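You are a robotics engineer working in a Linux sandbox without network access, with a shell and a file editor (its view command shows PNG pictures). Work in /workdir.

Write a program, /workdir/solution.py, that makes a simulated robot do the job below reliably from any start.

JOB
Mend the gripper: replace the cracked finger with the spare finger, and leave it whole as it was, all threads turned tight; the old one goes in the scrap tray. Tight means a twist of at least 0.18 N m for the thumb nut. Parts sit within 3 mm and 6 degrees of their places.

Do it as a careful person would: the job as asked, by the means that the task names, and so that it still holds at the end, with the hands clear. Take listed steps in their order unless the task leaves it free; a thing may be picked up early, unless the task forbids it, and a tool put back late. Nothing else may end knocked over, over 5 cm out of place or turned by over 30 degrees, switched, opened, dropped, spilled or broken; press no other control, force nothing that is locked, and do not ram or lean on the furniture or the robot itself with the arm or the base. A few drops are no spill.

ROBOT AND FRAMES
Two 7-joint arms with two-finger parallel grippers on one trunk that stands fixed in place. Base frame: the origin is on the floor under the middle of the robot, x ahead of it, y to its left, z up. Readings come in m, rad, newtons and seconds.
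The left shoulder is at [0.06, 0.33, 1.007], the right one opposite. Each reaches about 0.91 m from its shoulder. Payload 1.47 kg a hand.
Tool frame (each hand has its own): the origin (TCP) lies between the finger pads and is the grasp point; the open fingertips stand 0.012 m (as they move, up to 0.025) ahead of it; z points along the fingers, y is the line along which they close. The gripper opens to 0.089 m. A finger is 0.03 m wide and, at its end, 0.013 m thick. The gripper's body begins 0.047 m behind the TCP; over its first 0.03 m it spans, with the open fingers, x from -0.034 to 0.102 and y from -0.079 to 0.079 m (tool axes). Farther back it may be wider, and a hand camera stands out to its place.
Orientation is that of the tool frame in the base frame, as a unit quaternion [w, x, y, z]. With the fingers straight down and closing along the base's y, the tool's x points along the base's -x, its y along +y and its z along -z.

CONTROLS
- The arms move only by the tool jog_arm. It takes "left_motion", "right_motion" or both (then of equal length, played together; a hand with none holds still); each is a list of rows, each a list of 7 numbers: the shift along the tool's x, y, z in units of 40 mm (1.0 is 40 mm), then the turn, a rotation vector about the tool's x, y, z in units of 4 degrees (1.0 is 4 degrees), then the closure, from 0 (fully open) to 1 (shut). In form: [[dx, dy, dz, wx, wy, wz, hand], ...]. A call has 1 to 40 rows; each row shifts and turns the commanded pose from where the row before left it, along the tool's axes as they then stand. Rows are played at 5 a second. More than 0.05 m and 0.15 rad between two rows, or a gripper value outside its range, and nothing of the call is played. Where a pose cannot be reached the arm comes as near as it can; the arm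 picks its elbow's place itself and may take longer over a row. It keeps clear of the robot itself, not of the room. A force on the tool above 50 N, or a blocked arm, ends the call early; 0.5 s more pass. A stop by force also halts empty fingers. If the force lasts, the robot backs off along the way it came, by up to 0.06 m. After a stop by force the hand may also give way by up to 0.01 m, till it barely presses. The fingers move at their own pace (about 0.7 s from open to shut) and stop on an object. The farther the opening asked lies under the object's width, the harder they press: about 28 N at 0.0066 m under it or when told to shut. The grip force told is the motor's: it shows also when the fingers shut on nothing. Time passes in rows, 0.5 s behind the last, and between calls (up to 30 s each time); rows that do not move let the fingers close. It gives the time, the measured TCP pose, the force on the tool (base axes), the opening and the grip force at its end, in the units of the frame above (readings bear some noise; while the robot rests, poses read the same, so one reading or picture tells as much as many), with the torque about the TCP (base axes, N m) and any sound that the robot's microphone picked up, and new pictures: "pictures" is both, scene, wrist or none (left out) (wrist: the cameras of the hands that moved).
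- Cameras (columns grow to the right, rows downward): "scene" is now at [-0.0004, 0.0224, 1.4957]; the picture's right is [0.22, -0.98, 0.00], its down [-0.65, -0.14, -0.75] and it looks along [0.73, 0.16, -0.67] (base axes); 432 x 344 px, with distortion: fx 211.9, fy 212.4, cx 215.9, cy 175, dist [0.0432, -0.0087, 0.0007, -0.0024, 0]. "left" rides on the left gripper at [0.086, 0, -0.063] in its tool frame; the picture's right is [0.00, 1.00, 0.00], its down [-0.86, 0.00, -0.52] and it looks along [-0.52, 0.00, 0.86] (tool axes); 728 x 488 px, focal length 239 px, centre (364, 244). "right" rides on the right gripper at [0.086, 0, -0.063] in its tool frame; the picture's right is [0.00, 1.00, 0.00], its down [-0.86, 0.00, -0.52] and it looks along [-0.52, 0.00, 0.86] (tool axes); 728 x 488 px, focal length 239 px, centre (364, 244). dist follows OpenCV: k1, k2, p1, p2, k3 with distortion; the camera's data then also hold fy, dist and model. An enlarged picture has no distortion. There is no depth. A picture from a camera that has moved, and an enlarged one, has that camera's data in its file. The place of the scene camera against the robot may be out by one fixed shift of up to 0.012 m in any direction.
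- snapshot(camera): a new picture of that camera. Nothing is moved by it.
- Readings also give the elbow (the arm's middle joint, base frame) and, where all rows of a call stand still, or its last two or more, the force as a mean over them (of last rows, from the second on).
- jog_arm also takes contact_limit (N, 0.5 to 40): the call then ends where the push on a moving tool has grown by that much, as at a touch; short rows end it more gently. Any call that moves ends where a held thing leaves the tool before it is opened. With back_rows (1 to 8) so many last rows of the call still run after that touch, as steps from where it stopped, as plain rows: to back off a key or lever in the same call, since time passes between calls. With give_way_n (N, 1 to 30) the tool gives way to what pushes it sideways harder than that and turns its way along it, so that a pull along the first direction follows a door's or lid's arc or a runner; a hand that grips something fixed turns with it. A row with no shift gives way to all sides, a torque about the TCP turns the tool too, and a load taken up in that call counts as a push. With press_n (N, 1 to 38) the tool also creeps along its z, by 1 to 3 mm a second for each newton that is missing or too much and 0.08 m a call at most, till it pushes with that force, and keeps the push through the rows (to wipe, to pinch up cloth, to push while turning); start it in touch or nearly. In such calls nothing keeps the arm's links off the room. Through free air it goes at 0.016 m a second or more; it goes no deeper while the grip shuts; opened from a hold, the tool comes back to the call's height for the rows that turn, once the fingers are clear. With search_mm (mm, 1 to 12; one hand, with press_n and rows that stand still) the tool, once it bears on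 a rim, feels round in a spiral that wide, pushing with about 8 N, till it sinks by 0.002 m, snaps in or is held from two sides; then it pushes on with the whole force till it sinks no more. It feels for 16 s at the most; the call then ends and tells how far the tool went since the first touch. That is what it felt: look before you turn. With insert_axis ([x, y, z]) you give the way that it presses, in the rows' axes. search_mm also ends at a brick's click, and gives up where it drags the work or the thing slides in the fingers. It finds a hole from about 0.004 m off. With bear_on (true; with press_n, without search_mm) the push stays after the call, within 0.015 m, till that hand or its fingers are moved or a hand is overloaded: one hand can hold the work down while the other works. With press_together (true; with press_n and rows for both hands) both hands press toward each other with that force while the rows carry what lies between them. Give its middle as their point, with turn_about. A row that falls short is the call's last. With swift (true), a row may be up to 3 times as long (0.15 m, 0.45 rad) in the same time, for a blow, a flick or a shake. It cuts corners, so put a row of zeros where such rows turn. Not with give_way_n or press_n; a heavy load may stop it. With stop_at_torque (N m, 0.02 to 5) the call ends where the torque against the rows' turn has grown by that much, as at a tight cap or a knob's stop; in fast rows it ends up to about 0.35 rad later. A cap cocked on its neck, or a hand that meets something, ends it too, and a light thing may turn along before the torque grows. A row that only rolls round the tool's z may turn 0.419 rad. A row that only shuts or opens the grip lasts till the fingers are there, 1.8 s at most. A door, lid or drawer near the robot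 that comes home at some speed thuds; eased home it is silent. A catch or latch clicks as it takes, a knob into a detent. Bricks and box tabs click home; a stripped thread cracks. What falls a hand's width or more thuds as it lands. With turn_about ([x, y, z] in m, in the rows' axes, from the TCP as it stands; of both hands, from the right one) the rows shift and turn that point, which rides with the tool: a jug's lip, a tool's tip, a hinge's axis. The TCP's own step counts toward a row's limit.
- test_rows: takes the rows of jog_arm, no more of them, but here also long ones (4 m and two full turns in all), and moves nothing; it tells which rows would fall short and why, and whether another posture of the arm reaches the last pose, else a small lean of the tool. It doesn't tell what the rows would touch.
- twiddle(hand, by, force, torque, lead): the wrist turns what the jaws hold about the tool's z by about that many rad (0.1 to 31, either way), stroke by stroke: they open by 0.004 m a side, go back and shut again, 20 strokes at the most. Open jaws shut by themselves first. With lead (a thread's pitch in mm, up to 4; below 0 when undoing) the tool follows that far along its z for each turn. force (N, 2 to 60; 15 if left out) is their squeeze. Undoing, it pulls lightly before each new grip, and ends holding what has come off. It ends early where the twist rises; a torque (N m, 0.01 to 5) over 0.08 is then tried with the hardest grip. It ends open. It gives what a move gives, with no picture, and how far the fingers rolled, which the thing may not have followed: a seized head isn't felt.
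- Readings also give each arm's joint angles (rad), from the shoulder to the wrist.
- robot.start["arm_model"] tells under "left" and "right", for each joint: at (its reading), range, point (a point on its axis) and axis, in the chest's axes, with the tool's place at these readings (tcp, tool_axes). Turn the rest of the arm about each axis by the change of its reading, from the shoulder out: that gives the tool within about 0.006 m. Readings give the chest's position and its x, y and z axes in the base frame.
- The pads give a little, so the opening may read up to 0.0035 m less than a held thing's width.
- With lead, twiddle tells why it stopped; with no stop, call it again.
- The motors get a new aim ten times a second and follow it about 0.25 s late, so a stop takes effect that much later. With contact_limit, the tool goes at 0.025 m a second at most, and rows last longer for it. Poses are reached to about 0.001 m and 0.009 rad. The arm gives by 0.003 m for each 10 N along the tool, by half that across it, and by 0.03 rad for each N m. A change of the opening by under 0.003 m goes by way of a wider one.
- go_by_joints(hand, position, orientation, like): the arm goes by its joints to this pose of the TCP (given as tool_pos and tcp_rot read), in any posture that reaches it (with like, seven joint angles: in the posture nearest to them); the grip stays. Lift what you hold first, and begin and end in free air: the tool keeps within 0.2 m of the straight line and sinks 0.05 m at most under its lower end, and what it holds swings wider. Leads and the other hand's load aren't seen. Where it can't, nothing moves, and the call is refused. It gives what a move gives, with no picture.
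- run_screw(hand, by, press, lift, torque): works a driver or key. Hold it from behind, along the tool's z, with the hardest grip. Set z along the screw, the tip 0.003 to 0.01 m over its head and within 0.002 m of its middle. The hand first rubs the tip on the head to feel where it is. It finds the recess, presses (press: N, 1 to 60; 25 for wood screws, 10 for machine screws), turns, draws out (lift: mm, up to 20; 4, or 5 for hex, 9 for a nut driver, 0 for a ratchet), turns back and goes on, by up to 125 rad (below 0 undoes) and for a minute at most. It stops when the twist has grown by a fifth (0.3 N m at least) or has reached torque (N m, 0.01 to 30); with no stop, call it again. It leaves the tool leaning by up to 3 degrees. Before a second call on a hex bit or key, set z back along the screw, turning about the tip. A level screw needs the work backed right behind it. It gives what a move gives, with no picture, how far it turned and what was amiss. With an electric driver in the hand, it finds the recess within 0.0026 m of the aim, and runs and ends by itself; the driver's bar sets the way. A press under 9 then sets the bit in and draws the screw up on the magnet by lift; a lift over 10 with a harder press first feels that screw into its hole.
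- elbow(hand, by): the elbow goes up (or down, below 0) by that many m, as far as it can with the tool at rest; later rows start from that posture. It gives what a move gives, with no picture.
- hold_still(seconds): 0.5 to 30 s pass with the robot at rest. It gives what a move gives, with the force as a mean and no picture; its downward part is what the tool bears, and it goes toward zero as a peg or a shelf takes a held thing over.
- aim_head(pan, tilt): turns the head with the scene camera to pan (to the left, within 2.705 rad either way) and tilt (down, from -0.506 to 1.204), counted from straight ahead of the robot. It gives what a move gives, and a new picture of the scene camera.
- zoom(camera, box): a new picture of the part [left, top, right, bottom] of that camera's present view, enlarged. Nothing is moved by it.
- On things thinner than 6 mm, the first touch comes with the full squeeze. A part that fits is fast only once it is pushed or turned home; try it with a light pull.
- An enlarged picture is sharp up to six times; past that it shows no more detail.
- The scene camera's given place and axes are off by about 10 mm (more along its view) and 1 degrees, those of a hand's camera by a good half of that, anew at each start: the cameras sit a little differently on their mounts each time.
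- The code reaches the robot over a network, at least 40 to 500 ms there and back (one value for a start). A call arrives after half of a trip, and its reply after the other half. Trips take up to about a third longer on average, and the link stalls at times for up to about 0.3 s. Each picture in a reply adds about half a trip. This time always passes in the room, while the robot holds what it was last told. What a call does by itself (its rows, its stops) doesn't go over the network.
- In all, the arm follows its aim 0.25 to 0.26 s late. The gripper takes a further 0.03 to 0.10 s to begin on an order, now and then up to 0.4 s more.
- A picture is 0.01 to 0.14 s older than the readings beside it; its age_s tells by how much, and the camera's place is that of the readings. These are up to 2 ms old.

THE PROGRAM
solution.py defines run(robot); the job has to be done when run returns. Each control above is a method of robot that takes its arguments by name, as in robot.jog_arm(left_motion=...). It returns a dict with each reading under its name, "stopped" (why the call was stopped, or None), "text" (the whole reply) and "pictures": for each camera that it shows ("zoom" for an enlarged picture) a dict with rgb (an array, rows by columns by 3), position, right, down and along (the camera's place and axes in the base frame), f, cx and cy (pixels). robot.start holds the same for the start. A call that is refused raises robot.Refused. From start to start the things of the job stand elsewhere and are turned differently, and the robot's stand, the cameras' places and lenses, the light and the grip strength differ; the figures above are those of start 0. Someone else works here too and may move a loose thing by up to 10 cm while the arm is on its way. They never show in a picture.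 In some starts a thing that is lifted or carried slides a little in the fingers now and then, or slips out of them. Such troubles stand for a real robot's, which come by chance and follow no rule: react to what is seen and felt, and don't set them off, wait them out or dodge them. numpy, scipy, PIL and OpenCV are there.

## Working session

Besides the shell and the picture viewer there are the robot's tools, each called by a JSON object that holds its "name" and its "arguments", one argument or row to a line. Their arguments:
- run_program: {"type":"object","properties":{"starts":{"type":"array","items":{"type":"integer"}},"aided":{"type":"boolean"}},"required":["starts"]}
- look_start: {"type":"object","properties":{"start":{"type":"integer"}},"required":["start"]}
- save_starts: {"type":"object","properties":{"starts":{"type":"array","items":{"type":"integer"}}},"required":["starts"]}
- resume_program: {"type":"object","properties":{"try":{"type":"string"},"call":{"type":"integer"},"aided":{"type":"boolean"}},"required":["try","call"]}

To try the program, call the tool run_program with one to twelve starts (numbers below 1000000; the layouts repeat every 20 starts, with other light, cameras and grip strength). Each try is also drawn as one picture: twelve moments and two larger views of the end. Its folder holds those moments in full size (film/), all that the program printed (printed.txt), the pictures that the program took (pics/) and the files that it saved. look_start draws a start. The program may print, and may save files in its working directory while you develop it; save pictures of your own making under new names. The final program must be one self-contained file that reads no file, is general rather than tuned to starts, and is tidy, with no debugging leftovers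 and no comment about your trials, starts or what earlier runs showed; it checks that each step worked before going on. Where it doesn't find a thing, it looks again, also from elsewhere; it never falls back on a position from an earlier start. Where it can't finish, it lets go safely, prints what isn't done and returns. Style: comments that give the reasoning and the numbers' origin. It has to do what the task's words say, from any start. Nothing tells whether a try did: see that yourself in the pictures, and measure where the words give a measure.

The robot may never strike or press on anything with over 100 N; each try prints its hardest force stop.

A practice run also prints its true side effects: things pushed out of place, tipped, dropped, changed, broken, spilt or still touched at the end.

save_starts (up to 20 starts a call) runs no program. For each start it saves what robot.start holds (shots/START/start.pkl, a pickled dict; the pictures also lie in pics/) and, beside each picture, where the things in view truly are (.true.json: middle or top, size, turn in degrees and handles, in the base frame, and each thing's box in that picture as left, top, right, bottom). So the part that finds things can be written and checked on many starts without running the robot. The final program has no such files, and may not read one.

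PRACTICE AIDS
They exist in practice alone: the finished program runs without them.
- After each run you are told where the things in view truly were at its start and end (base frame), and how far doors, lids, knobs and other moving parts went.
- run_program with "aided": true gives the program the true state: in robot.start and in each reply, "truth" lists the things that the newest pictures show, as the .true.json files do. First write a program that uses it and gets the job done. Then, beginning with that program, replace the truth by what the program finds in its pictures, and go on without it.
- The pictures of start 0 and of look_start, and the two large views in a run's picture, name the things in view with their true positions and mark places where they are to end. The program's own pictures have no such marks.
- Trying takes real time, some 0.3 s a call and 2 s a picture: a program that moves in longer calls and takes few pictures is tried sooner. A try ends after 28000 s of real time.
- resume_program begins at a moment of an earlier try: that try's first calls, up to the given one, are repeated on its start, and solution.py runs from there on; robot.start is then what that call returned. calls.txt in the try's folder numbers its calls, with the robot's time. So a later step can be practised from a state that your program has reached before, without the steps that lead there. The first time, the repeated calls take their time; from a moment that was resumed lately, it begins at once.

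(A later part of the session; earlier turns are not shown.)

```bash
cd /workdir && cat src/70_job.py
```

```text
# ---------------------------------------------------------------- the job

# Where a part may be taken. ASIDE is met anywhere below the fixture, BENCH only upright and in the open.
ASIDE, BENCH, TRAY, STUD = "aside", "on the bench", "in the scrap tray", "on the stud"
DETOUR = 3.0  # the cost of setting a part down on the way, to grip it anew or with the other hand
TIGHT = 0.28  # N m: half as much again as the 0.18 asked for
LOOSEN = 0.5  # N m: well over what a tight thumb nut holds
BOUT = 15     # rad: after so much turning, under half the thread, the nut is measured and the hand centred anew


def held_as(part, tool):
    """The part's pose in the tool frame, once the pads have squared it up."""
    hold = tool.inverse() @ part.pose
    closing = hold.R[1]  # in the part's axes; a ring's spin cannot be seen, so it is counted from the hand
    hold = hold.nudged((0, 0, 0, 0, 0, part.round * np.arctan2(closing[0], -closing[1])))
    face = hold.R[:, np.abs(hold.R[1]).argmax()]
    pinch = Pose((0, 0, tip_reach(0.02) - 0.005))
    return pinch @ Pose(np.zeros(3), rot(swing(face, (0, np.sign(face[1]), 0)))) @ pinch.inverse() @ hold


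def righted(part, hold):
    """How a part held like this is best set down: a cost, and its pose over a point of the bench.

    If the hand cannot lean far enough to bring it upright, it is let go as near to that as may be.
    It then tips onto its next face, and the next grip takes it further.
    """
    turn, options = swing(-UP, hold.R[:, 2]), []
    most = FREE_SLANT if unit(turn)[1] > 0.7 else MAX_SLANT  # it cannot lean far to its camera's side
    for slant in np.minimum(np.linalg.norm(turn), np.linspace(most, FREE_SLANT, 4)):
        pose = part.lying(rot(swing(hold.R.T @ rot(slant * unit(turn)) @ -UP, UP)))
        drop = max(0.0, 0.001 - (pose @ hold.inverse())(hand_body(0.03))[:, 2].min())
        options.append((6 * pose.tilt + 120 * drop, pose.shifted(drop * UP)))
    return min(options, key=lambda option: option[0])


class Job(Bench):
    """The steps of the repair."""

    # -- planning

    def pinches(self, arm, part):
        """Where the part may be pinched: (cost, a level frame there with y along the closing line, the width)."""
        axis = part.pose.R[:, 2 if part.round else 0]
        flat = abs(part.pose.R[2, 2]) > 0.8
        if part.round and flat:
            yaws = arm.bearing(part.pose.p) + np.arange(-2, 2.1, 0.4)
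        else:
            yaws = np.arctan2(axis[1], axis[0]) + np.array([0, np.pi])
        for (rank, (point, width)), yaw in itertools.product(enumerate(part.grips), yaws):
            yield 0.6 * rank, level(part.pose(point), yaw), width if part.round or flat else part.height

    def grasps(self, arm, part):
        """Ways to grip the part: (cost, (arm, tool pose, the part's width))."""
        body = part.pose(part.body)
        for cost, pinch, width in self.pinches(arm, part):
            underside = body[np.linalg.norm(body - pinch.p, axis=1) < 0.02, 2].min()
            for lean, aside in itertools.product((0, 0.2, -0.2, 0.4, -0.4), (0, 0.005, -0.005, 0.01, -0.01)):
                # The fingertips pass the pinch point by 0.01 or till their corner is 0.002 over the part's
                # underside; by less if something low lies beside it.
                tips = pinch @ downward(np.zeros(3), 0, lean) @ Pose((aside, 0, 0))
                deepest = min(0.01, (tips.p[2] - 0.015 * abs(np.sin(lean)) - underside - 0.002) / np.cos(lean))
                for depth in np.arange(deepest, 0.005 * abs(np.sin(part.pose.tilt)) - 0.002, -0.003):
                    tool = tips @ Pose((0, 0, depth - tip_reach(width)))
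                    total = cost + 3 * abs(lean) + 40 * abs(aside) + 100 * max(deepest - depth, 0.004 - depth)
                    total += arm.strain(tool.shifted(0.025 * UP)) + 0.3 * min(1.0, sum(arm.pose.apart(tool)))
                    if part.round and self.on_stud(part.pose):
                        total += abs(wrap(tool.yaw - self.stud.yaw))
                    yield total, (arm, tool, width)

    def places(self, part, hold, goal):
        """Poses in which the part may be set down, with their costs; in the tray, on its floor and near its middle."""
        if goal == STUD:
            # Held far from its hole, a finger would pivot between the pads instead of sliding on.
            if abs(hold.inverse()((0, 0, 0.02))[0]) < 0.045:
                for turn in (0, 0.4, -0.4, np.pi) if part.round else (0,):
                    yield min(abs(turn), 0.5), self.seat(part).nudged((0, 0, 0, 0, 0, turn))
        elif goal == TRAY:
            turns = np.add.outer((0, np.pi), (0, 0.25, -0.25, 0.5, -0.5)).ravel()
            for x, y, turn in itertools.product((0, 0.012, -0.012), (0, 0.012, -0.012, 0.024, -0.024), turns):
                middle = self.tray.pose.nudged((x, y, 0.004, 0, 0, turn))
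                yield 10 * np.hypot(x, y) + 0.3 * abs(np.sin(turn)), middle @ part.lying(np.eye(3))
        else:
            # Near by, back from the bench's edge, on the stud's side, and handy for the arm that takes the part on.
            taker = self.nearest_arm(self.tray.pose.p if part is self.old else self.stud.p)
            _, attitude = righted(part, hold)
            turns = np.arange(-2, 2.1, 0.4) if part.round else np.arange(-np.pi, np.pi, np.pi / 8)
            for x, y in itertools.product(np.arange(-0.1, 0.061, 0.02), np.arange(-0.3, 0.301, 0.02)):
                point = self.fixture.pose((x, y, 0))
                way = np.linalg.norm((point - part.pose(part.middle))[:2])
                cost = 3 * way + 4 * max(0.0, -0.05 - x) + (y * self.side < 0)
                for turn in turns:
                    yaw = taker.bearing(point) + turn
                    onward = taker.strain(downward(point + 0.06 * UP, yaw - turn * part.round))
                    yield cost + onward, level(point, yaw) @ attitude

    def plan_place(self, arm, part, hold, goal, terrain):
        """The best tool pose for setting the part down, and its cost; None if there is none."""
        hand = hand_body(round(part.grips[0][1] + 0.014, 3))  # as it opens to let go
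        if goal == STUD:  # there the fingertips are meant to come close
            hand = hand[hand[:, 2] < 0.015]
        to_tool = hold.inverse()

        def extra_cost(place):
            tool = place @ to_tool
            cost = arm.strain(tool.shifted(0.025 * UP))
            if goal in (STUD, TRAY):
                cost += tool.slant if tool.slant < FREE_SLANT else np.inf
            if goal != STUD and cost < np.inf:
                cost += terrain.crowding(place(part.body), (0.004, 0.008, 0.014) if goal == TRAY else (0.02, 0.03, 0.045))
            return cost + terrain.crowding(tool(hand)) if cost < np.inf else cost

        place, cost = cheapest(self.places(part, hold, goal), extra_cost)
        return place and place @ to_tool, cost

    def plan_grasp(self, part, goal):
        """The grip that best serves to take the part to its goal: arm, tool pose, width and opening; or None."""
        terrain = self.terrain(but=part)

        def room(tool, width):
            """The fingers' opening, wide if there is room for that, and what it costs."""
            options = [(0.0, width + 0.016), (0.5, width + 0.007)]  # at the least, 0.0035 of play on each side
            return cheapest(options, lambda opening: terrain.crowding(tool(hand_body(round(opening, 3)))))

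        def extra_cost(grasp):
            arm, tool, width = grasp
            cost, hold = room(tool, width)[1], held_as(part, tool)
            if cost < np.inf and part.pose.tilt > FREE_SLANT:
                cost += righted(part, hold)[0]
            elif cost < np.inf and goal in (STUD, TRAY):
                cost += min(DETOUR, self.plan_place(arm, part, hold, goal, terrain)[1])
            return cost

        arms = [self.nearest_arm(self.stud.p)] if part.round and self.on_stud(part.pose) else self.arms
        grasp, _ = cheapest([option for arm in arms for option in self.grasps(arm, part)], extra_cost)
        return grasp and (*grasp, room(*grasp[1:])[0])

    def drags(self, part, terrain):
        """Ways to drag the part under the shut fingertips: (cost, (arm, tool pose, shift))."""
        body = part.pose(part.body)
        shifts = [(sum(np.mean(terrain.depths(body + far * shift, margin) > 0.005) * weight
                       for far, margin, weight in ((0.3, 0, 10), (1, 0, 10), (1, 0.02, 2), (1, 0.04, 2))), shift)
                  for shift in 0.03 * spokes(8) @ self.stud.R.T]
        offsets = [(x, 0) for x in np.linspace(-0.018, 0.018, 9)] + [(0, 0.008), (0, -0.008)]  # all leave 0.008 of overlap
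        for point in part.pose(lattice(np.sort([point for point, _ in part.grips], axis=0)[[0, -1]], 0.009)):
            point[2] = body[np.linalg.norm(body - point, axis=1) < 0.015, 2].max()
            for arm, turn, (x, y) in itertools.product(self.arms, range(4), offsets):
                tool = downward(point, self.stud.yaw + turn * np.pi / 2) @ Pose((x, y, -tip_reach(0)))
                strain = arm.strain(tool) + 40 * np.hypot(x, y)
                yield from ((cost + strain, (arm, tool, shift)) for cost, shift in shifts)

    # -- picking and placing

    def pick(self, part, goal):
        """Grips the part and lifts it clear. Returns the arm that holds it, or None."""
        grasp = self.plan_grasp(part, goal)
        if grasp is None and self.spot_from_above(part, part.pose.p):
            grasp = self.plan_grasp(part, goal)
        if grasp is None:
            self.drag_out(part)
            return None
        arm, tool, width, opening = grasp
        last, grip = part.pose, level(part.pose.p, part.pose.yaw).inverse() @ tool
        if not arm.calibrated:
            self.overlook(arm, tool.p)
        self.go(arm, tool.shifted(0.015 * UP), opening)
        if self.on_stud(part.pose):
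            self.align(arm)
        if not self.find(part, arm) and part.pose.apart(last)[0] < 0.005:  # it is only hidden from the gripping side
            self.go(arm, tool.shifted(0.015 * UP), opening)
        tool = level(part.pose.p, part.pose.yaw) @ grip
        if not arm.is_over(tool, 0.005, 0.12) or abs(part.pose.tilt - last.tilt) > 0.15:  # it has been moved: plan anew
            return None

        start = arm.pose
        if not arm.lower(tool):
            if arm.pose.p[2] - tool.p[2] > 0.004:  # it came down on something
                arm.missed.append(tool)
                arm.move(arm.raised(start.p[2] - arm.pose.p[2]))
                return None
            arm.move(arm.raised(0.0015))
            tool = arm.pose
        if arm.grip(part, held_as(part, tool), width):
            if self.lift(arm):
                return arm
            arm.feel(tool)
        arm.missed.append(tool)
        arm.set_fingers(opening)
        self.clear(arm)
        return None

    def drag_out(self, part):
        """Draws a part that has fallen too close to something toward the open, with a light press."""
        terrain = self.terrain(but=part)
        drag, _ = cheapest(self.drags(part, terrain), lambda drag: terrain.crowding(
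            np.vstack([drag[1](hand_body(0)) + far * drag[2] for far in (0, 0.5, 1)])))
        if drag is None:
            raise Trouble(f"the {part.name} lies where no hand can get at it")
        arm, tool, shift = drag
        self.go(arm, tool.shifted(0.015 * UP), 0.002)
        self.align(arm)
        arm.lower(tool.shifted(-0.005 * UP))
        pressed = arm.raised(-0.002)  # 7 N, by the arm's give; as much again follows a part that slides off the plate
        arm.move(pressed, pressed.shifted(shift - 0.002 * UP), step=0.002, contact_limit=2 * TOUCH)
        part.pose = part.pose.shifted(arm.pose.p - pressed.p)
        self.withdraw(arm, part)
        self.review(arm)

    def lift(self, arm):
        """Draws the held part off its stud, or out from under the fixture's fingers. Tells whether it came."""
        part, terrain = arm.part, self.terrain(but=arm.part)
        body = part.pose(part.body)
        if self.on_stud(part.pose):  # over a shorter way the arm's own give would hide a nut that is still caught
            above = arm.raised(max(0.011, self.stud.p[2] + STUD_TOP + 0.004 - body[:, 2].min()))
            return arm.feel(above) and above.p[2] - arm.pose.p[2] < 0.006
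        if terrain.depth(body, 0.004) > 0.035:
            both = np.vstack([body, arm.pose(hand_body(round(arm.opening, 3)))]) + 0.003 * UP
            shifts = [(far, self.stud.R @ way * far) for far in (0.01, 0.02, 0.03, 0.045, 0.07) for way in spokes(8)]
            shift, _ = cheapest(shifts, lambda shift: terrain.crowding(both + shift, (0.006,)))
            if shift is not None:
                arm.feel(arm.raised(0.003), arm.raised(0.003).shifted(shift))
        return arm.feel(arm.raised(0.008))

    def place(self, arm, goal):
        """Sets the held part down, lets go of it, and looks how it lies."""
        part = arm.part
        if not (self.deliver(arm, goal) or goal in (STUD, TRAY) and self.deliver(arm, BENCH)):
            arm.missed.append(arm.pose)  # this grip serves for no place: the part goes straight down
            arm.feel(arm.raised(self.stud.p[2] - (arm.pose @ arm.hold)(part.body)[:, 2].min()))
        part.pose = arm.pose @ arm.hold
        arm.set_fingers(arm.opening + 0.014)
        self.clear(arm)
        if self.on_stud(part.pose):
            self.align(arm)
        self.find(part, arm)
        if goal == TRAY:
            self.spot(arm, self.tray, self.tray.pose.p, 0.12)

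    def deliver(self, arm, goal):
        """Carries the held part to its goal and lowers it there. Tells whether this grip allowed that."""
        part = arm.part
        for attempt in range(14):
            seen, exact = self.inspect(arm), goal in (STUD, TRAY)
            tool, cost = self.plan_place(arm, part, arm.hold, goal, (self.terrain if exact else self.parking)(but=part))
            if tool is None or (exact and cost >= DETOUR) or (goal == STUD and not seen):
                break
            # Every move lands anew within about 1 mm, and the chamfers take up about as much.
            if attempt and arm.is_over(tool, *((0.0025, 0.03) if goal == STUD else (0.01, 0.15))):
                if self.set_down(arm, tool, goal):
                    return True
                if goal != STUD:
                    arm.missed.append(tool)
                self.lift(arm)
                continue
            self.go(arm, tool)
            if goal == STUD:
                self.align(arm)
            elif goal == TRAY and attempt < 3:
                self.find(self.tray, arm)
            else:
                self.review(arm)
        return False

    def set_down(self, arm, tool, goal):
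        """Lowers the held part to this tool pose. Tells whether it got there."""
        height = (tool @ arm.hold).p[2]

        def gap():
            if goal == STUD:
                self.align(arm)
                self.inspect(arm)
            return (arm.pose @ arm.hold).p[2] - height

        arm.lower(tool.shifted(-0.002 * (goal == STUD) * UP))
        left = gap()
        if goal == STUD and arm.part is self.nut:
            return self.threaded(arm.pose @ arm.hold)
        if goal == STUD and arm.part is self.spare and 0.004 < left < 0.012:  # on the dowel, which leaves less play
            arm.wiggle_down()
            left = gap()
        return left < 0.004

    def lies(self, part, goal):
        """Whether the part, as last seen, is at its goal."""
        body = part.pose(part.body)
        if goal == ASIDE:
            return body[:, 2].min() - self.stud.p[2] < 0.02
        if goal == BENCH:
            return part.pose.tilt < 0.1 and self.parking(but=part).crowding(body, (0.01,)) == 0
        if goal == TRAY:
            return np.all(np.abs(self.tray.pose.inverse()(body)) < (0.074, 0.054, 0.028))  # inside and under its rim
        if part is self.nut:
            return self.threaded(part.pose)
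        # Until it is clamped, a finger tips forward by 5 degrees and its hole stands 0.003 high.
        # It is square to within 3 degrees once the dowel is in it.
        offset = self.seat(part).inverse() @ part.pose
        return (self.on_stud(part.pose) and offset.p[2] < 0.0045 and offset.tilt < 0.14
                and (part.round or abs(offset.yaw) < 0.06))

    def bring(self, part, goal):
        """Takes the part to its goal, fetching it anew as often as it is moved or slips."""
        for _ in range(16):
            if self.lies(part, goal):
                return
            try:
                arm = self.unscrew() if part is self.nut and self.threaded(part.pose) else self.pick(part, goal)
                if arm:
                    self.place(arm, goal)
            except Slipped as slip:
                print(f"Searching, as {slip}.")
                self.recover(part, slip.arm)
        raise Trouble(f"the {part.name} could not be put {goal}")

    def recover(self, part, arm):
        """Looks for a part that has slipped out, first under the place where it was last held."""
        part.pose = arm.pose @ arm.hold
        if self.on_stud(part.pose):
            part.pose = self.seat(part)
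        self.withdraw(arm, part)

    def withdraw(self, arm, part):
        """Takes the shut, empty hand up and looks for the part."""
        arm.set_fingers(0.005)  # till they have opened, every move would be stopped for a lost load
        self.clear(arm, 0.06)
        self.find(part, arm)

    # -- the thread

    def threaded(self, pose):
        """Whether the thread holds a nut at this pose, centred and upright.

        The stud reaches only 0.002 into it, so a nut that rests on its chamfer, 0.002 aside, would topple.
        """
        offset = self.seat(self.nut).inverse() @ pose
        return np.hypot(*offset.p[:2]) < 0.0012 and -2 * THREAD < offset.p[2] < 0.003 and offset.tilt < 0.06

    def nut_rise(self, arm):
        """Brings the hand over the nut and measures how far that stands over its tight place.

        If it is not on the thread, it is looked for and None is returned.
        """
        self.go(arm, downward(self.nut.pose((0, 0, 0.045)), self.stud.yaw), 0.042)
        guess = self.stud.shifted((NUT_SEAT + THREAD / 2) * UP)
        for _ in range(3):
            self.align(arm)
            pose = self.measure(arm, self.nut, [(guess, guess, (0.0004, 0.0004, 0.007, 0.02, 0.02, 0))])
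            if pose:
                rise = pose((0, 0, self.nut.height))[2] - self.nut.height - self.stud.p[2] - NUT_SEAT
                self.nut.pose = self.stud.shifted((NUT_SEAT + rise) * UP)
                return rise
            arm.move(arm.raised(0.01))
        self.find(self.nut, arm)
        return None

    def straddle_nut(self, arm):
        """Lowers the fingers over the nut's whole height, so that it cannot work out of them."""
        tool = downward(self.nut.pose((0, 0, tip_reach(0.026))), self.stud.yaw)
        arm.lower(tool)
        return held_as(self.nut, tool)

    def unscrew(self):
        """Undoes the nut, measuring its height every few turns. Returns the arm that holds it free, or None."""
        arm = self.nearest_arm(self.stud.p)
        for _ in range(10):
            rise = self.nut_rise(arm)
            if rise is None:
                return None
            left, hold = THREAD - rise, self.straddle_nut(arm)
            if left > 0.0005:
                arm.twiddle(-min(BOUT, 2 * np.pi * left / PITCH), LOOSEN)
                if arm.opening > 0.03:  # else it has come off and is still held
                    continue
            # The thread's last turn only lets go of a nut that is drawn up while it is turned.
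            if arm.grip(self.nut, hold, 0.026):
                for turn in (-0.7, -0.7, -0.7, 0):
                    if self.lift(arm):
                        return arm
                    arm.move(arm.pose.nudged((0, 0, -0.0008, 0, 0, turn)))
            arm.set_fingers(0.042)
        raise Trouble("the thumb nut does not come undone")

    def tighten(self):
        """Runs the nut down until it stands at its tight height and has twice in a row borne the twist."""
        arm, borne = self.nearest_arm(self.stud.p), 0
        for _ in range(12):
            self.bring(self.nut, STUD)
            rise = self.nut_rise(arm)
            if rise is None:
                continue
            if borne >= 2 and rise < 0.0006:
                return
            self.straddle_nut(arm)
            stopped = arm.twiddle(min(BOUT, 2 * np.pi * (max(0.0, rise) / PITCH + 1)), TIGHT)  # a turn to spare
            borne = borne + 1 if "rose to the torque" in stopped else 0
        raise Trouble("the thumb nut could not be turned tight")

    # -- all of it

    def survey(self):
        for arm in self.arms:
            arm.calibrate()
        self.find_fixture()
        for thing in (self.tray, self.spare):
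            self.find(thing, next(arm for arm in self.arms if not arm.resting))

    def fit_spare(self):
        """Nut and collar, if they fell under the old finger, are fetched out before the new one covers them."""
        self.bring(self.nut, BENCH)
        self.bring(self.collar, BENCH)
        self.bring(self.spare, STUD)

    def steps(self):
        return [("find the gripper, the scrap tray and the spare finger", self.survey),
                ("take the thumb nut off", lambda: self.bring(self.nut, ASIDE)),
                ("take the collar off", lambda: self.bring(self.collar, ASIDE)),
                ("put the cracked finger in the scrap tray", lambda: self.bring(self.old, TRAY)),
                ("fit the spare finger", self.fit_spare),
                ("put the collar on", lambda: self.bring(self.collar, STUD)),
                ("put the thumb nut on", lambda: self.bring(self.nut, STUD)),
                ("turn the thumb nut tight", self.tighten)]

    def stand_back(self):
        """Sets down what a hand still holds and takes both hands clear."""
        for arm in self.arms:
            for step in ([lambda: self.place(arm, BENCH)] if arm.part else []) + [lambda: self.rest(arm)]:
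                try:
                    step()
                except (Trouble, Slipped, self.robot.Refused) as why:
                    print(f"The {arm.side} hand could not stand back as planned: {why}")


def run(robot):
    job = Job(robot)
    steps = job.steps()
    for _ in range(2):  # after a setback the hands stand back and the step is begun once more
        try:
            while steps:
                steps[0][1]()
                steps.pop(0)
        except (Trouble, robot.Refused) as why:
            print(f"Stopped, as {why}.")
        job.stand_back()
    print(f"Not done: {'; '.join(name for name, _ in steps)}." if steps else "The gripper is mended.")
```

```bash
cd /workdir && cat src/10_geometry.py src/20_shapes.py
```

```text
"""Mends the gripper on the bench: the cracked finger comes off, the spare finger goes on.

The order is the leaflet's: thumb nut off, collar off, cracked finger into the scrap tray,
spare finger over stud and dowel, collar on, thumb nut on and tight.

Things are found by sliding their known outline over a picture and are then measured by
fitting it to the edges of an enlarged one. Every part is looked at just before it is
gripped, again in the hand before it is set down, and once more when it has been let go,
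so a part that was moved, has slid or has dropped is simply found and fetched again.
Lengths are in m, angles in rad, forces in N.
"""
import functools
import itertools

import cv2
import numpy as np
from scipy import ndimage
from scipy.spatial.transform import Rotation

UP = np.array([0.0, 0.0, 1.0])


class Trouble(Exception):
    """A step could not be done; the text says why."""


class Slipped(Exception):
    """The held part has left the fingers of this arm."""

    def __init__(self, arm):
        super().__init__(f"the {arm.part.name} slipped out")
        self.arm, arm.part = arm, None


# ---------------------------------------------------------------- poses

def rot(vector):
    return cv2.Rodrigues(np.array(vector, float))[0]


def unit(vector):
    return np.asarray(vector) / (np.linalg.norm(vector) + 1e-12)


def wrap(angle):
    return (angle + np.pi) % (2 * np.pi) - np.pi


def turn_between(start, end):
    """The rotation vector, in the axes start, that turns them into the axes end."""
    return Rotation.from_matrix(start.T @ end).as_rotvec()


def swing(start, end):
    """The shortest rotation vector that turns one direction into another."""
    axis = np.cross(start, end)
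    return unit(axis) * np.arctan2(np.linalg.norm(axis), np.dot(start, end))


class Pose:
    """Place p and axes R of a frame; pose(points) carries points out of that frame."""

    def __init__(self, p, R=None):
        self.p = np.array(p, float)
        self.R = np.eye(3) if R is None else np.array(R, float)

    def __call__(self, points):
        return np.asarray(points, float) @ self.R.T + self.p

    def __matmul__(self, other):
        return Pose(self(other.p), self.R @ other.R)

    def inverse(self):
        return Pose(-self.R.T @ self.p, self.R.T)

    def shifted(self, by):
        return Pose(self.p + by, self.R)

    def nudged(self, step):
        """Shifted by step[:3] and turned by step[3:], both in the frame's own axes."""
        return self @ Pose(step[:3], rot(step[3:]))

    def apart(self, other):
        """Distance and angle to another pose."""
        return np.linalg.norm(other.p - self.p), np.linalg.norm(turn_between(self.R, other.R))

    @property
    def yaw(self):
        return float(np.arctan2(self.R[1, 0], self.R[0, 0]))

    @property
    def tilt(self):
        """How far z is from pointing up: 0 for a part that lies upright."""
        return float(np.arccos(np.clip(self.R[2, 2], -1, 1)))

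    @property
    def slant(self):
        """How far z is from pointing down: 0 for a hand with its fingers straight down."""
        return np.pi - self.tilt


def level(p, yaw=0.0):
    """The pose of a thing that lies flat."""
    return Pose(p, rot(yaw * UP))


def downward(p, yaw, lean=0.0):
    """A tool that points down, its camera's side toward yaw; lean swings the fingers to that side."""
    return Pose(p, rot(yaw * UP) @ np.diag([1.0, -1.0, -1.0]) @ rot([0, lean, 0]))


# ---------------------------------------------------------------- shapes
# The sizes are those of the gripper on the bench and of its parts, measured in pictures.
# An outline is a list of edge samples. Each is four vectors: its place, its direction, and two
# normals that must both face the camera for the edge to show (zeros: it always shows).

ALWAYS = np.zeros(3)


def edge(points, directions, first=ALWAYS, second=ALWAYS):
    return np.stack(np.broadcast_arrays(points, directions, first, second), axis=1)


def crease(points, directions, first, second):
    """An edge between two faces with these normals: it shows when either of them does."""
    return np.vstack([edge(points, directions, first), edge(points, directions, -first, second)])


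def line(start, end, gap):
    """Points and direction of a straight edge."""
    span = np.subtract(end, start)
    return np.linspace(start, end, max(2, round(np.linalg.norm(span) / gap))), unit(span)


def spokes(count, first=0.0):
    angle = (np.arange(count) + first) * 2 * np.pi / count
    return np.column_stack([np.cos(angle), np.sin(angle), np.zeros(count)])


def circle(centre, radius, count):
    """Points and directions of a level circle."""
    return centre + radius * spokes(count), np.cross(UP, spokes(count))


def oblong(centre, half_x, half_y, corner, gap):
    """The four sides of a level rectangle, without its corners."""
    sides = []
    for sign in (-1, 1):
        sides += [edge(*line((corner - half_x, sign * half_y, 0), (half_x - corner, sign * half_y, 0), gap)),
                  edge(*line((sign * half_x, corner - half_y, 0), (sign * half_x, half_y - corner, 0), gap))]
    return carried(np.vstack(sides), Pose(centre))


def drum(radius, low, high):
    """The edges of an upright cylinder: the middles of its chamfered rims, and the flanks where it turns from view."""
    edges = [crease(*circle(z * UP, radius - 0.00035, 56), face, spokes(56)) for z, face in ((low, -UP), (high, UP))]
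    for z, side in itertools.product(np.arange(low + 0.0015, high - 0.001, 0.0015), (-0.5, 0.5)):
        edges.append(edge(z * UP + radius * spokes(36), UP, spokes(36, side), -spokes(36, -side)))
    return np.vstack(edges)


def block(corners, gaps):
    """The edges of a box; gaps is their samples' spacing along x, y and z (None: those do not show)."""
    axes, edges = np.eye(3), []
    for k, i, j in ((0, 2, 1), (1, 2, 0), (2, 1, 0)):
        for a, b in itertools.product((0, 1), (0, 1)) if gaps[k] else ():
            ends = corners + np.outer((0.002, -0.002), axes[k])
            ends[:, i], ends[:, j] = corners[a, i], corners[b, j]
            edges.append(crease(*line(*ends, gaps[k]), (2 * a - 1) * axes[i], (2 * b - 1) * axes[j]))
    return np.vstack(edges)


def carried(outline, pose):
    outline = outline @ pose.R.T
    outline[:, 0] += pose.p
    return outline


def facing(outline, eye):
    """The samples of an outline that its own body does not hide from this point."""
    return outline[np.all(np.einsum("nkj,nj->nk", outline[:, 2:], eye - outline[:, 0]) >= 0, axis=1)]


def box(x, y, z):
    """A box from three ranges, as its lowest and its highest corner."""
    return np.sort([x, y, z]).T


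def lattice(corners, gap):
    """Points that fill a box."""
    ticks = [np.linspace(low, high, 1 + int(np.ceil((high - low) / gap))) for low, high in corners.T]
    return np.stack(np.meshgrid(*ticks), axis=-1).reshape(-1, 3)


class Thing:
    """A thing's form in its own frame (origin on its underside, z up) and where it was last seen.

    spots are points that show its colour, boxes the room it takes. grips are the points at which
    it may be gripped, each with its width there. rests are the tilts about x at which it can lie.
    """

    def __init__(self, name, outline, spots, boxes, grips=(), rests=(0.0,), is_round=False):
        self.name, self.outline, self.spots, self.boxes = name, outline, spots, boxes
        self.grips, self.rests, self.round = grips, rests, is_round
        self.height = max(corners[1, 2] for corners in boxes)
        self.body = outline[:, 0] if is_round else np.vstack([lattice(corners, 0.005) for corners in boxes])
        self.middle = (self.body.min(axis=0) + self.body.max(axis=0)) / 2
        self.pose = None

    def lying(self, R, point=np.zeros(3)):
        """The pose with these axes in which its middle is over the point and it touches that height."""
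        x, y, _ = R @ self.middle
        return Pose(point - (x, y, (self.body @ R[2]).min()), R)

    def edges(self, pose):
        """Its outline at this pose, less the edges along the ground: they drown in its shadow."""
        outline = carried(self.outline, pose)
        return outline[outline[:, 0, 2] > pose(self.body)[:, 2].min() + 0.0015]

    def attitudes(self, tilt, pitch=0.0):
        """All turns about the vertical at this tilt and pitch, so close that its ends move by 3 mm."""
        count = 1 if self.round and abs(np.sin(tilt)) < 0.1 else round(np.pi * np.ptp(self.body[:, 0]) / 0.003)
        R = rot((0, pitch, 0)) @ rot((tilt, 0, 0))
        return [self.lying(rot(yaw * UP) @ R) for yaw in np.arange(count) * 2 * np.pi / count]

    def settled(self, R):
        """The axes that it comes to rest with when let go with these."""
        up = R[2]
        side = unit(up * (self.round, 1, 0) + (0, 1e-9, 0))
        rest = max((np.sin(tilt) * side + np.cos(tilt) * UP for tilt in self.rests), key=lambda rest: rest @ up)
        return R @ rot(swing(rest, up))


def holes(x, radius, height, count):
    """The chamfers at both ends of a hole through a part."""
    return [edge(*circle((x, 0, z), radius, count), face) for z, face in ((0, -UP), (height, UP))]


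def ring(name, colour, radius, low, high, rests, hub=()):
    outline = np.vstack([drum(radius, low, high), *holes(0, 0.00415, high, 24), *hub])
    middle = (low + high) / 2 * UP
    spots = [(colour, point) for point in middle + 0.009 * spokes(8)]
    return Thing(name, outline, spots, [box((-radius, radius), (-radius, radius), (0, high))],
                 grips=[(middle, 2 * radius)], rests=rests, is_round=True)


def collar():
    return ring("collar", "grey", 0.01135, 0, 0.008, rests=(0, np.pi / 2))


def thumb_nut():
    """A knurled head on a hub. It can lie upright, on its head, on its side, or on both rims."""
    hub = [edge(*circle(np.zeros(3), 0.0081, 36), -UP)]
    return ring("thumb nut", "brass", 0.013, 0.006, 0.018, rests=(0, np.pi, np.pi / 2, 0.93), hub=hub)


def finger(name, colour):
    """A finger: the origin lies under the stud's hole, the padded tip at -x. Its two faces are alike.

    The first grip is close to its centre of mass, clear of the stud and of the black pads.
    """
    outline = [block(box((-0.0848, 0.0119), (-0.0099, 0.0099), (0.0002, 0.0118)), (0.003, 0.001, 0.001)),
               block(box((-0.083, -0.053), (-0.0129, 0.0129), (0.001, 0.011)), (0.003, None, None)),
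               *holes(0, 0.0043, 0.012, 20), *(carried(hole, Pose(0.001 * UP)) for hole in holes(-0.024, 0.00285, 0.01, 16))]
    for y in (-0.0129, 0.0129):  # where a pad ends shows only on a finger that lies on its side
        outline.append(edge(*line((-0.053, y, 0.002), (-0.053, y, 0.01), 0.001), (0, y, 0.013), (0, y, -0.013)))
    spots = [(colour, (x, 0, 0.006)) for x in (0.007, -0.009, -0.015, -0.034, -0.042, -0.05, -0.065, -0.077)]
    spots += [("black", (x, y, 0.009)) for x in (-0.06, -0.076) for y in (-0.0117, 0.0117)]
    boxes = [box((-0.052, 0.012), (-0.01, 0.01), (0, 0.012)), box((-0.085, -0.052), (-0.013, 0.013), (0, 0.012))]
    grips = [(np.array([x, 0, 0.006]), width) for x, width in ((-0.029, 0.020), (-0.068, 0.026), (-0.003, 0.020))]
    return Thing(name, np.vstack(outline), spots, boxes, grips, rests=(0, np.pi / 2))


def tray():
    """The scrap tray: the origin lies under its middle, the long sides run along x."""
    spots = [("red", (x, y, 0.016)) for x in (-0.06, -0.02, 0.02, 0.06) for y in (-0.04, 0, 0.04)]
    boxes = [box((-0.075, 0.075), (-0.055, 0.055), (0, 0.004))]
    for sign in (-1, 1):
        boxes += [box((sign * 0.069, sign * 0.075), (-0.055, 0.055), (0, 0.028)),
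                  box((-0.075, 0.075), (sign * 0.049, sign * 0.055), (0, 0.028))]
    return Thing("scrap tray", oblong((0, 0, 0.0275), 0.074, 0.054, 0.012, 0.005), spots, boxes)


# The gripper to be mended is called the fixture here, to tell it from the robot's own. Its origin
# lies on the bench midway between the two studs; x points from its fingers to its body.
STUD_Y = 0.036
FINGER_SEAT, COLLAR_SEAT, NUT_SEAT = 0.048, 0.060, 0.068  # the undersides of the parts on a stud
STUD_TOP = 0.076
THREAD = 0.006  # the nut's travel from tight to free
PITCH = 0.001   # M6


def fixture(sides):
    """The fixture with its finger, collar and nut on these sides (1: left, -1: right)."""
    outline = [oblong((0.06, 0, 0.0562), 0.0101, 0.0251, 0.001, 0.002)]  # the white label
    spots = []
    boxes = [box((-0.012, 0.132), (-0.085, 0.085), (0, 0.0075)),  # plate
             box((0.013, 0.03), (-0.056, 0.056), (0, 0.042)),     # rail
             box((0.03, 0.087), (-0.06, 0.06), (0, 0.056)),       # body
             box((0.087, 0.132), (-0.028, 0.028), (0, 0.066))]    # flange
    for sign in (-1, 1):
        y = sign * STUD_Y
        outline += [edge(*circle((0.073, sign * 0.045, 0.0706), 0.005, 16)),  # air fitting
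                    edge(*circle((0, sign * 0.073, 0.01), 0.005, 12)),        # screw
                    edge(*line((-0.008, sign * 0.085, 0.0075), (0.06, sign * 0.085, 0.0075), 0.006)),
                    edge(*line((-0.012, sign * 0.06, 0.0075), (-0.012, sign * 0.082, 0.0075), 0.004))]
        spots.append(("blue", (0.073, sign * 0.045, 0.0706)))
        boxes += [box((0.068, 0.078), (sign * 0.04, sign * 0.05), (0, 0.0706)),
                  box((-0.038, 0.03), (y - 0.0115, y + 0.0115), (0, FINGER_SEAT)),  # carrier
                  box((-0.003, 0.003), (y - 0.003, y + 0.003), (0, STUD_TOP))]
        if sign in sides:
            nut, bar = thumb_nut(), finger("", "")
            nut_top, bar_top = (facing(part.outline, 100 * UP) for part in (nut, bar))
            bar_top = bar_top[(bar_top[:, 0, 0] < -0.018) & (bar_top[:, 0, 2] > 0.01)]  # what the nut leaves free
            outline += [carried(nut_top[nut_top[:, 0, 2] > 0.017], Pose((0, y, NUT_SEAT))),
                        carried(bar_top[::2], Pose((0, y, FINGER_SEAT)))]
            spots += [("brass", point) for point in (0, y, NUT_SEAT + nut.height) + 0.008 * spokes(4)]
            boxes += [corners + (0, y, FINGER_SEAT) for corners in bar.boxes]
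            boxes.append(box((-0.013, 0.013), (y - 0.013, y + 0.013), (COLLAR_SEAT, NUT_SEAT + nut.height)))
    return Thing("gripper", np.vstack(outline), spots, boxes)


# The robot's own hand, in its tool frame: from its description and, for the details, from pictures and touch.
WIDEST = 0.0889
PALM = box((-0.035, 0.035), (-0.056, 0.056), (-0.15, -0.047))


def tip_reach(opening):
    """How far the fingertips stand ahead of the TCP: they swing forward as they close."""
    return 0.025 - 0.0125 * np.clip((opening - 0.03) / 0.059, 0, 1) ** 2


def finger_boxes(opening):
    """The two fingers: each a thin tip and, behind a shoulder that comes forward as they close, thick links."""
    half, shoulder = opening / 2, -0.01 - opening / 4
    return [box((-x, x), (sign * half, sign * (half + thick)), span) for sign in (-1, 1)
            for x, thick, span in ((0.016, 0.013, (shoulder, tip_reach(opening))), (0.019, 0.04, (-0.075, shoulder)))]


@functools.lru_cache(maxsize=None)
def hand_body(opening):
    """Points of the fingers, the palm, the camera and the wrist."""
    camera = box((0.035, 0.104), (-0.026, 0.026), (-0.09, -0.047))
    wrist = box((-0.11, 0.06), (-0.06, 0.06), (-0.3, -0.19))
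    return np.vstack([*(lattice(corners, 0.006) for corners in finger_boxes(opening)),
                      lattice(PALM, 0.012), lattice(camera, 0.012), lattice(wrist, 0.03)])


def pad_outline():
    """Edges of the fully open fingers that the hand's camera sees."""
    edges = []
    for sign in (-1, 1):
        inner, outer = sign * 0.0444, sign * 0.05155
        edges += [line((-0.010, inner, 0.01097), (0.011, inner, 0.01097), 0.001),
                  line((-0.0141, inner, -0.022), (-0.0141, inner, 0.007), 0.001),
                  line((0.016, outer, -0.002), (0.016, outer, 0.010), 0.0006),
                  line((0.016, sign * 0.0479, 0.01019), (0.016, sign * 0.0514, 0.01019), 0.0005)]
    return np.vstack([edge(*piece) for piece in edges])
```

```bash
cd /workdir && cat src/40_arm.py src/50_terrain.py
```

```text
# ---------------------------------------------------------------- an arm

ROW_SHIFT, ROW_TURN = 0.04, np.radians(4)  # the units of a row of jog_arm
TOUCH = 6.0          # a push that counts as a touch: well over the noise of the force reading
MAX_HEADING = 2.35   # see Arm.heading; the last joint ends at 3.05 and the elbow gives way before that
FREE_SLANT = 0.5     # the hand can lean this far to any side,
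MAX_SLANT = 1.05     # and this far with its fingers away from the shoulder; then its palm is near the bench


class Arm:
    """One arm with its gripper and its camera."""

    def __init__(self, robot, side):
        self.robot, self.side = robot, side
        self.sign = 1 if side == "left" else -1
        self.shoulder = np.array([0.06, self.sign * 0.33, 1.007])
        self.read(robot.start)
        self.wide = View(robot.start["pictures"][side])  # kept for the lens's data
        soft = cv2.blur(self.wide.rgb, (8, 8)) + 1  # most of the room is grey, so its tint is the camera's cast
        self.tint = np.median(soft / soft.mean(axis=2, keepdims=True), axis=(0, 1))
        self.mount = self.pose.inverse() @ self.wide.camera
        self.calibrated = False
        self.closure = 1 - min(1.0, self.opening / WIDEST)
        self.part = None  # what the hand holds,
        self.hold = None  # and that part's pose in the tool frame
        self.resting = False
        self.missed = []  # tool poses that did not work out

    def read(self, reply):
        w, x, y, z = reply[self.side + "_tcp_rot"]
        self.pose = Pose(reply[self.side + "_tool_pos"], Rotation.from_quat([x, y, z, w]).as_matrix())
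        self.opening = reply[self.side + "_width"]
        self.wrist = self.sign * reply[self.side + "_joint angles"][6]
        return reply

    def bearing(self, point):
        x, y, _ = point - self.shoulder
        return np.arctan2(y, x)

    def heading(self, pose):
        """Where the camera's side points, counted from straight away from the shoulder.

        With the tool pointing down this is nearly the angle of the last joint.
        """
        return wrap(pose.yaw - self.bearing(pose.p))

    def slack(self, pose):
        """How much farther the arm could stretch at this pose; below 0 it is out of reach.

        From the arm's model: the wrist lies 0.247 behind the TCP and 0.076 off the tool's axis,
        at most 0.649 from the shoulder. Close under the shoulder the arm is in its own way.
        """
        x, y, z = pose.inverse()(self.shoulder)
        stretch = np.hypot(np.hypot(x, y) - 0.076, z + 0.247)
        return min(0.649 - stretch, stretch - 0.15)

    def strain(self, pose):
        """A cost that keeps planned poses off the arm's limits and off what has failed; infinite beyond the limits.

        Two misses near a pose make it dearer than a detour by way of the bench.
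        """
        slack, heading = self.slack(pose), abs(self.heading(pose))
        outward = abs(wrap(np.arctan2(pose.R[1, 2], pose.R[0, 2]) - self.bearing(pose.p))) < 0.9
        if slack < 0.002 or heading > MAX_HEADING or (pose.slant > FREE_SLANT + 0.01 and not outward):
            return np.inf
        misses = sum(distance < 0.05 and angle < 0.3 for distance, angle in map(pose.apart, self.missed))
        return 40 * max(0.0, 0.02 - slack) + 0.05 * heading ** 2 + 1.6 * misses

    def way_to(self, goal):
        """Poses along the straight line to goal, rolling the way that keeps the last joint in its range."""
        start = self.pose
        heading = self.wrist + wrap(self.heading(start) - self.wrist)
        roll = self.heading(goal) - heading + wrap(self.bearing(goal.p) - self.bearing(start.p))
        rest = turn_between(rot(roll * UP) @ start.R, goal.R)
        count = 1 + int(max(start.apart(goal)[0] / 0.02, abs(roll) / 0.12, np.linalg.norm(rest) / 0.08))
        return [Pose(start.p + share * (goal.p - start.p), rot(share * roll * UP) @ start.R @ rot(share * rest))
                for share in np.linspace(0, 1, count + 1)]

    def move(self, *goals, step=0.025, **limits):
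        """Goes through these poses, step far in each row. Tells whether nothing stopped it.

        A row may turn by 0.15 at most, and a call has 40 rows at most.
        """
        rows, now = [], self.pose
        for goal in goals:
            distance, angle = now.apart(goal)
            count = 1 + int(max(distance / step, angle / 0.14))
            shift, turn = (goal.p - now.p) / count, turn_between(now.R, goal.R) / count
            rows += [[*(now.R @ rot(k * turn)).T @ shift / ROW_SHIFT, *turn / ROW_TURN, self.closure] for k in range(count)]
            now = goal
        self.resting = False
        return all(self.play(rows[first:first + 40], **limits) for first in range(0, len(rows), 40))

    def play(self, rows, **limits):
        rows = np.array(rows, float).tolist()
        reply = self.read(self.robot.jog_arm(**{self.side + "_motion": rows}, pictures="none", **limits))
        if self.part and reply["stopped"]:
            self.read(self.robot.hold_still(seconds=0.5))  # empty fingers need a moment to shut
        if self.part and self.opening < 0.007:  # less than any side of any part
            raise Slipped(self)
        return not reply["stopped"]

    def unwind(self, goal):
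        """Takes the posture with the elbow straight up: over many moves the joints drift toward their ends."""
        x, y, z, w = Rotation.from_matrix(goal.R).as_quat().tolist()
        self.read(self.robot.go_by_joints(hand=self.side, position=goal.p.tolist(), orientation=[w, x, y, z],
                                          like=[-0.2, -0.5, 0.0, 2.3, 0.0, 1.4, 0.0]))

    def feel(self, *goals):
        """Goes slowly and ends at a touch. At 2 mm a row the late stop adds less than 10 N."""
        return self.move(*goals, step=0.002, contact_limit=TOUCH)

    def lower(self, goal):
        """Feels its way over the goal and down to it."""
        return self.feel(Pose([*goal.p[:2], self.pose.p[2]], goal.R), goal)

    def wiggle_down(self):
        """Feels round for the hole with the held part and pushes it home."""
        self.play([[0] * 6 + [self.closure]] * 3, press_n=12, search_mm=2, insert_axis=(-self.pose.R[2]).tolist())

    def is_over(self, goal, distance, angle):
        return np.linalg.norm((goal.p - self.pose.p)[:2]) < distance and self.pose.apart(goal)[1] < angle

    def raised(self, by):
        return self.pose.shifted(by * UP)

    def set_fingers(self, opening):
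        """Opens the fingers, or with 0 shuts them with their full force."""
        self.part = None
        self.closure = 1 - opening / WIDEST
        self.play([[0] * 6 + [self.closure]] * 2)

    def grip(self, part, hold, width):
        """Shuts the fingers. Tells whether they stopped on something as wide as the part; the pads give a little."""
        self.set_fingers(0)
        if abs(self.opening - width + 0.001) < 0.004:  # the reading may be 0.0035 under the width
            self.part, self.hold = part, hold
        return self.part is not None

    def twiddle(self, by, torque):
        """Turns what lies between the fingers along its thread; above 0 tightens. Returns why it stopped."""
        lead = float(np.copysign(1000 * PITCH, by))
        reply = self.read(self.robot.twiddle(hand=self.side, by=float(by), lead=lead, torque=torque))
        self.closure = 1 - min(1.0, self.opening / WIDEST)
        return reply["stopped"] or ""

    def look(self, points=None, blockers=()):
        """A picture from the hand's camera: all of it, or enlarged on these points."""
        self.wide.camera = self.pose @ self.mount
        if points is None:
            picture = self.robot.snapshot(camera=self.side)["pictures"][self.side]
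        else:
            picture = self.robot.zoom(camera=self.side, box=self.wide.frame(points))["pictures"]["zoom"]
        view = View(picture, self.wide.camera, [(self.pose, [PALM, *finger_boxes(self.opening)]), *blockers])
        view.rgb /= self.tint
        return view

    def calibrate(self):
        """The camera sits off its given place; the open fingers in its picture tell by how much.

        Its mount is good to about 0.006 and 0.01 rad; the first, coarse search covers five times that shift.
        """
        if self.calibrated:
            return
        if self.opening < WIDEST - 0.001:
            self.set_fingers(WIDEST)
        outline, given = pad_outline(), self.mount
        for shift, turn in ((0.03, 0), (0.005, 0.012)):
            view = self.look(self.pose(padded(outline[:, 0], shift)))
            view.blockers = []
            fingers, share = fit_outline(view, outline, self.pose, [shift] * 3 + [turn] * 3)
            self.mount = fingers.inverse() @ view.camera
        self.calibrated = share > SURE_FIT
        if not self.calibrated:
            self.mount = given


def padded(points, by):
    """The points, each shifted this far both ways along each axis."""
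    return (points[:, None] + by * np.vstack([np.eye(3), -np.eye(3)])).reshape(-1, 3)


# ---------------------------------------------------------------- what is in the way

class Terrain:
    """The heights of all that stands on the bench: a map in the fixture's frame, with cells of 1 mm.

    The bench and the loose parts are put 0.003 low: by so much a part's measured height may be out.
    """

    MIDDLE = np.array([400, 700])

    def __init__(self, frame, things):
        self.to_frame = frame.inverse()
        x, y = ((np.arange(2 * half) - half) / 1000 for half in self.MIDDLE)
        # The leaflet stands behind the fixture, 0.15 or more from the studs, and leans back.
        self.heights = np.outer(np.clip((x - 0.15) / 0.3, 0, 0.3), np.abs(y) < 0.25).astype(np.float32) - 0.003
        solids = [self.to_frame(thing.pose(list(itertools.product(*corners.T)))) - 0.003 * bool(thing.grips) * UP
                  for thing in things for corners in thing.boxes]
        for corners in sorted(solids, key=lambda corners: corners[:, 2].max()):
            cv2.fillConvexPoly(self.heights, cv2.convexHull(self.cells(corners)[:, ::-1].copy()), corners[:, 2].max())
        self.widened = {}

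    def cells(self, local):
        return np.clip(np.round(1000 * local[:, :2]) + self.MIDDLE, 0, 2 * self.MIDDLE - 1).astype(np.int32)

    def depths(self, points, margin):
        """How far each point must rise to be above all that lies within margin of it sideways."""
        if margin not in self.widened:
            size = 2 * round(1000 * margin) + 1
            self.widened[margin] = cv2.dilate(self.heights, np.ones((size, size)))
        local = self.to_frame(points)
        return self.widened[margin][tuple(self.cells(local).T)] - local[:, 2]

    def depth(self, points, margin):
        return float(self.depths(points, margin).max())

    def crowding(self, points, margins=(0.001, 0.004, 0.01)):
        """A cost for how close the points come to anything; infinite within the least margin, the arm's own error."""
        costs = [cost for margin, cost in zip(margins, (np.inf, 0.8, 0.25)) if self.depth(points, margin) > 0.0003]
        return max(costs, default=0.0)


def cheapest(options, extra_cost):
    """The best of these (cost, option) pairs and its cost, with the dearer extra_cost reckoned only as needed.

    All costs are weighted to one scale: 0.25 is a blemish, 1 a real drawback (passing 0.003 from
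    something, leaning by 0.3, gripping 0.01 too shallow), and infinity rules an option out.
    """
    best, best_cost = None, np.inf
    for cost, option in sorted(options, key=lambda pair: pair[0]):
        if cost >= best_cost:
            break
        cost += extra_cost(option)
        if cost < best_cost:
            best, best_cost = option, cost
    return best, best_cost
```

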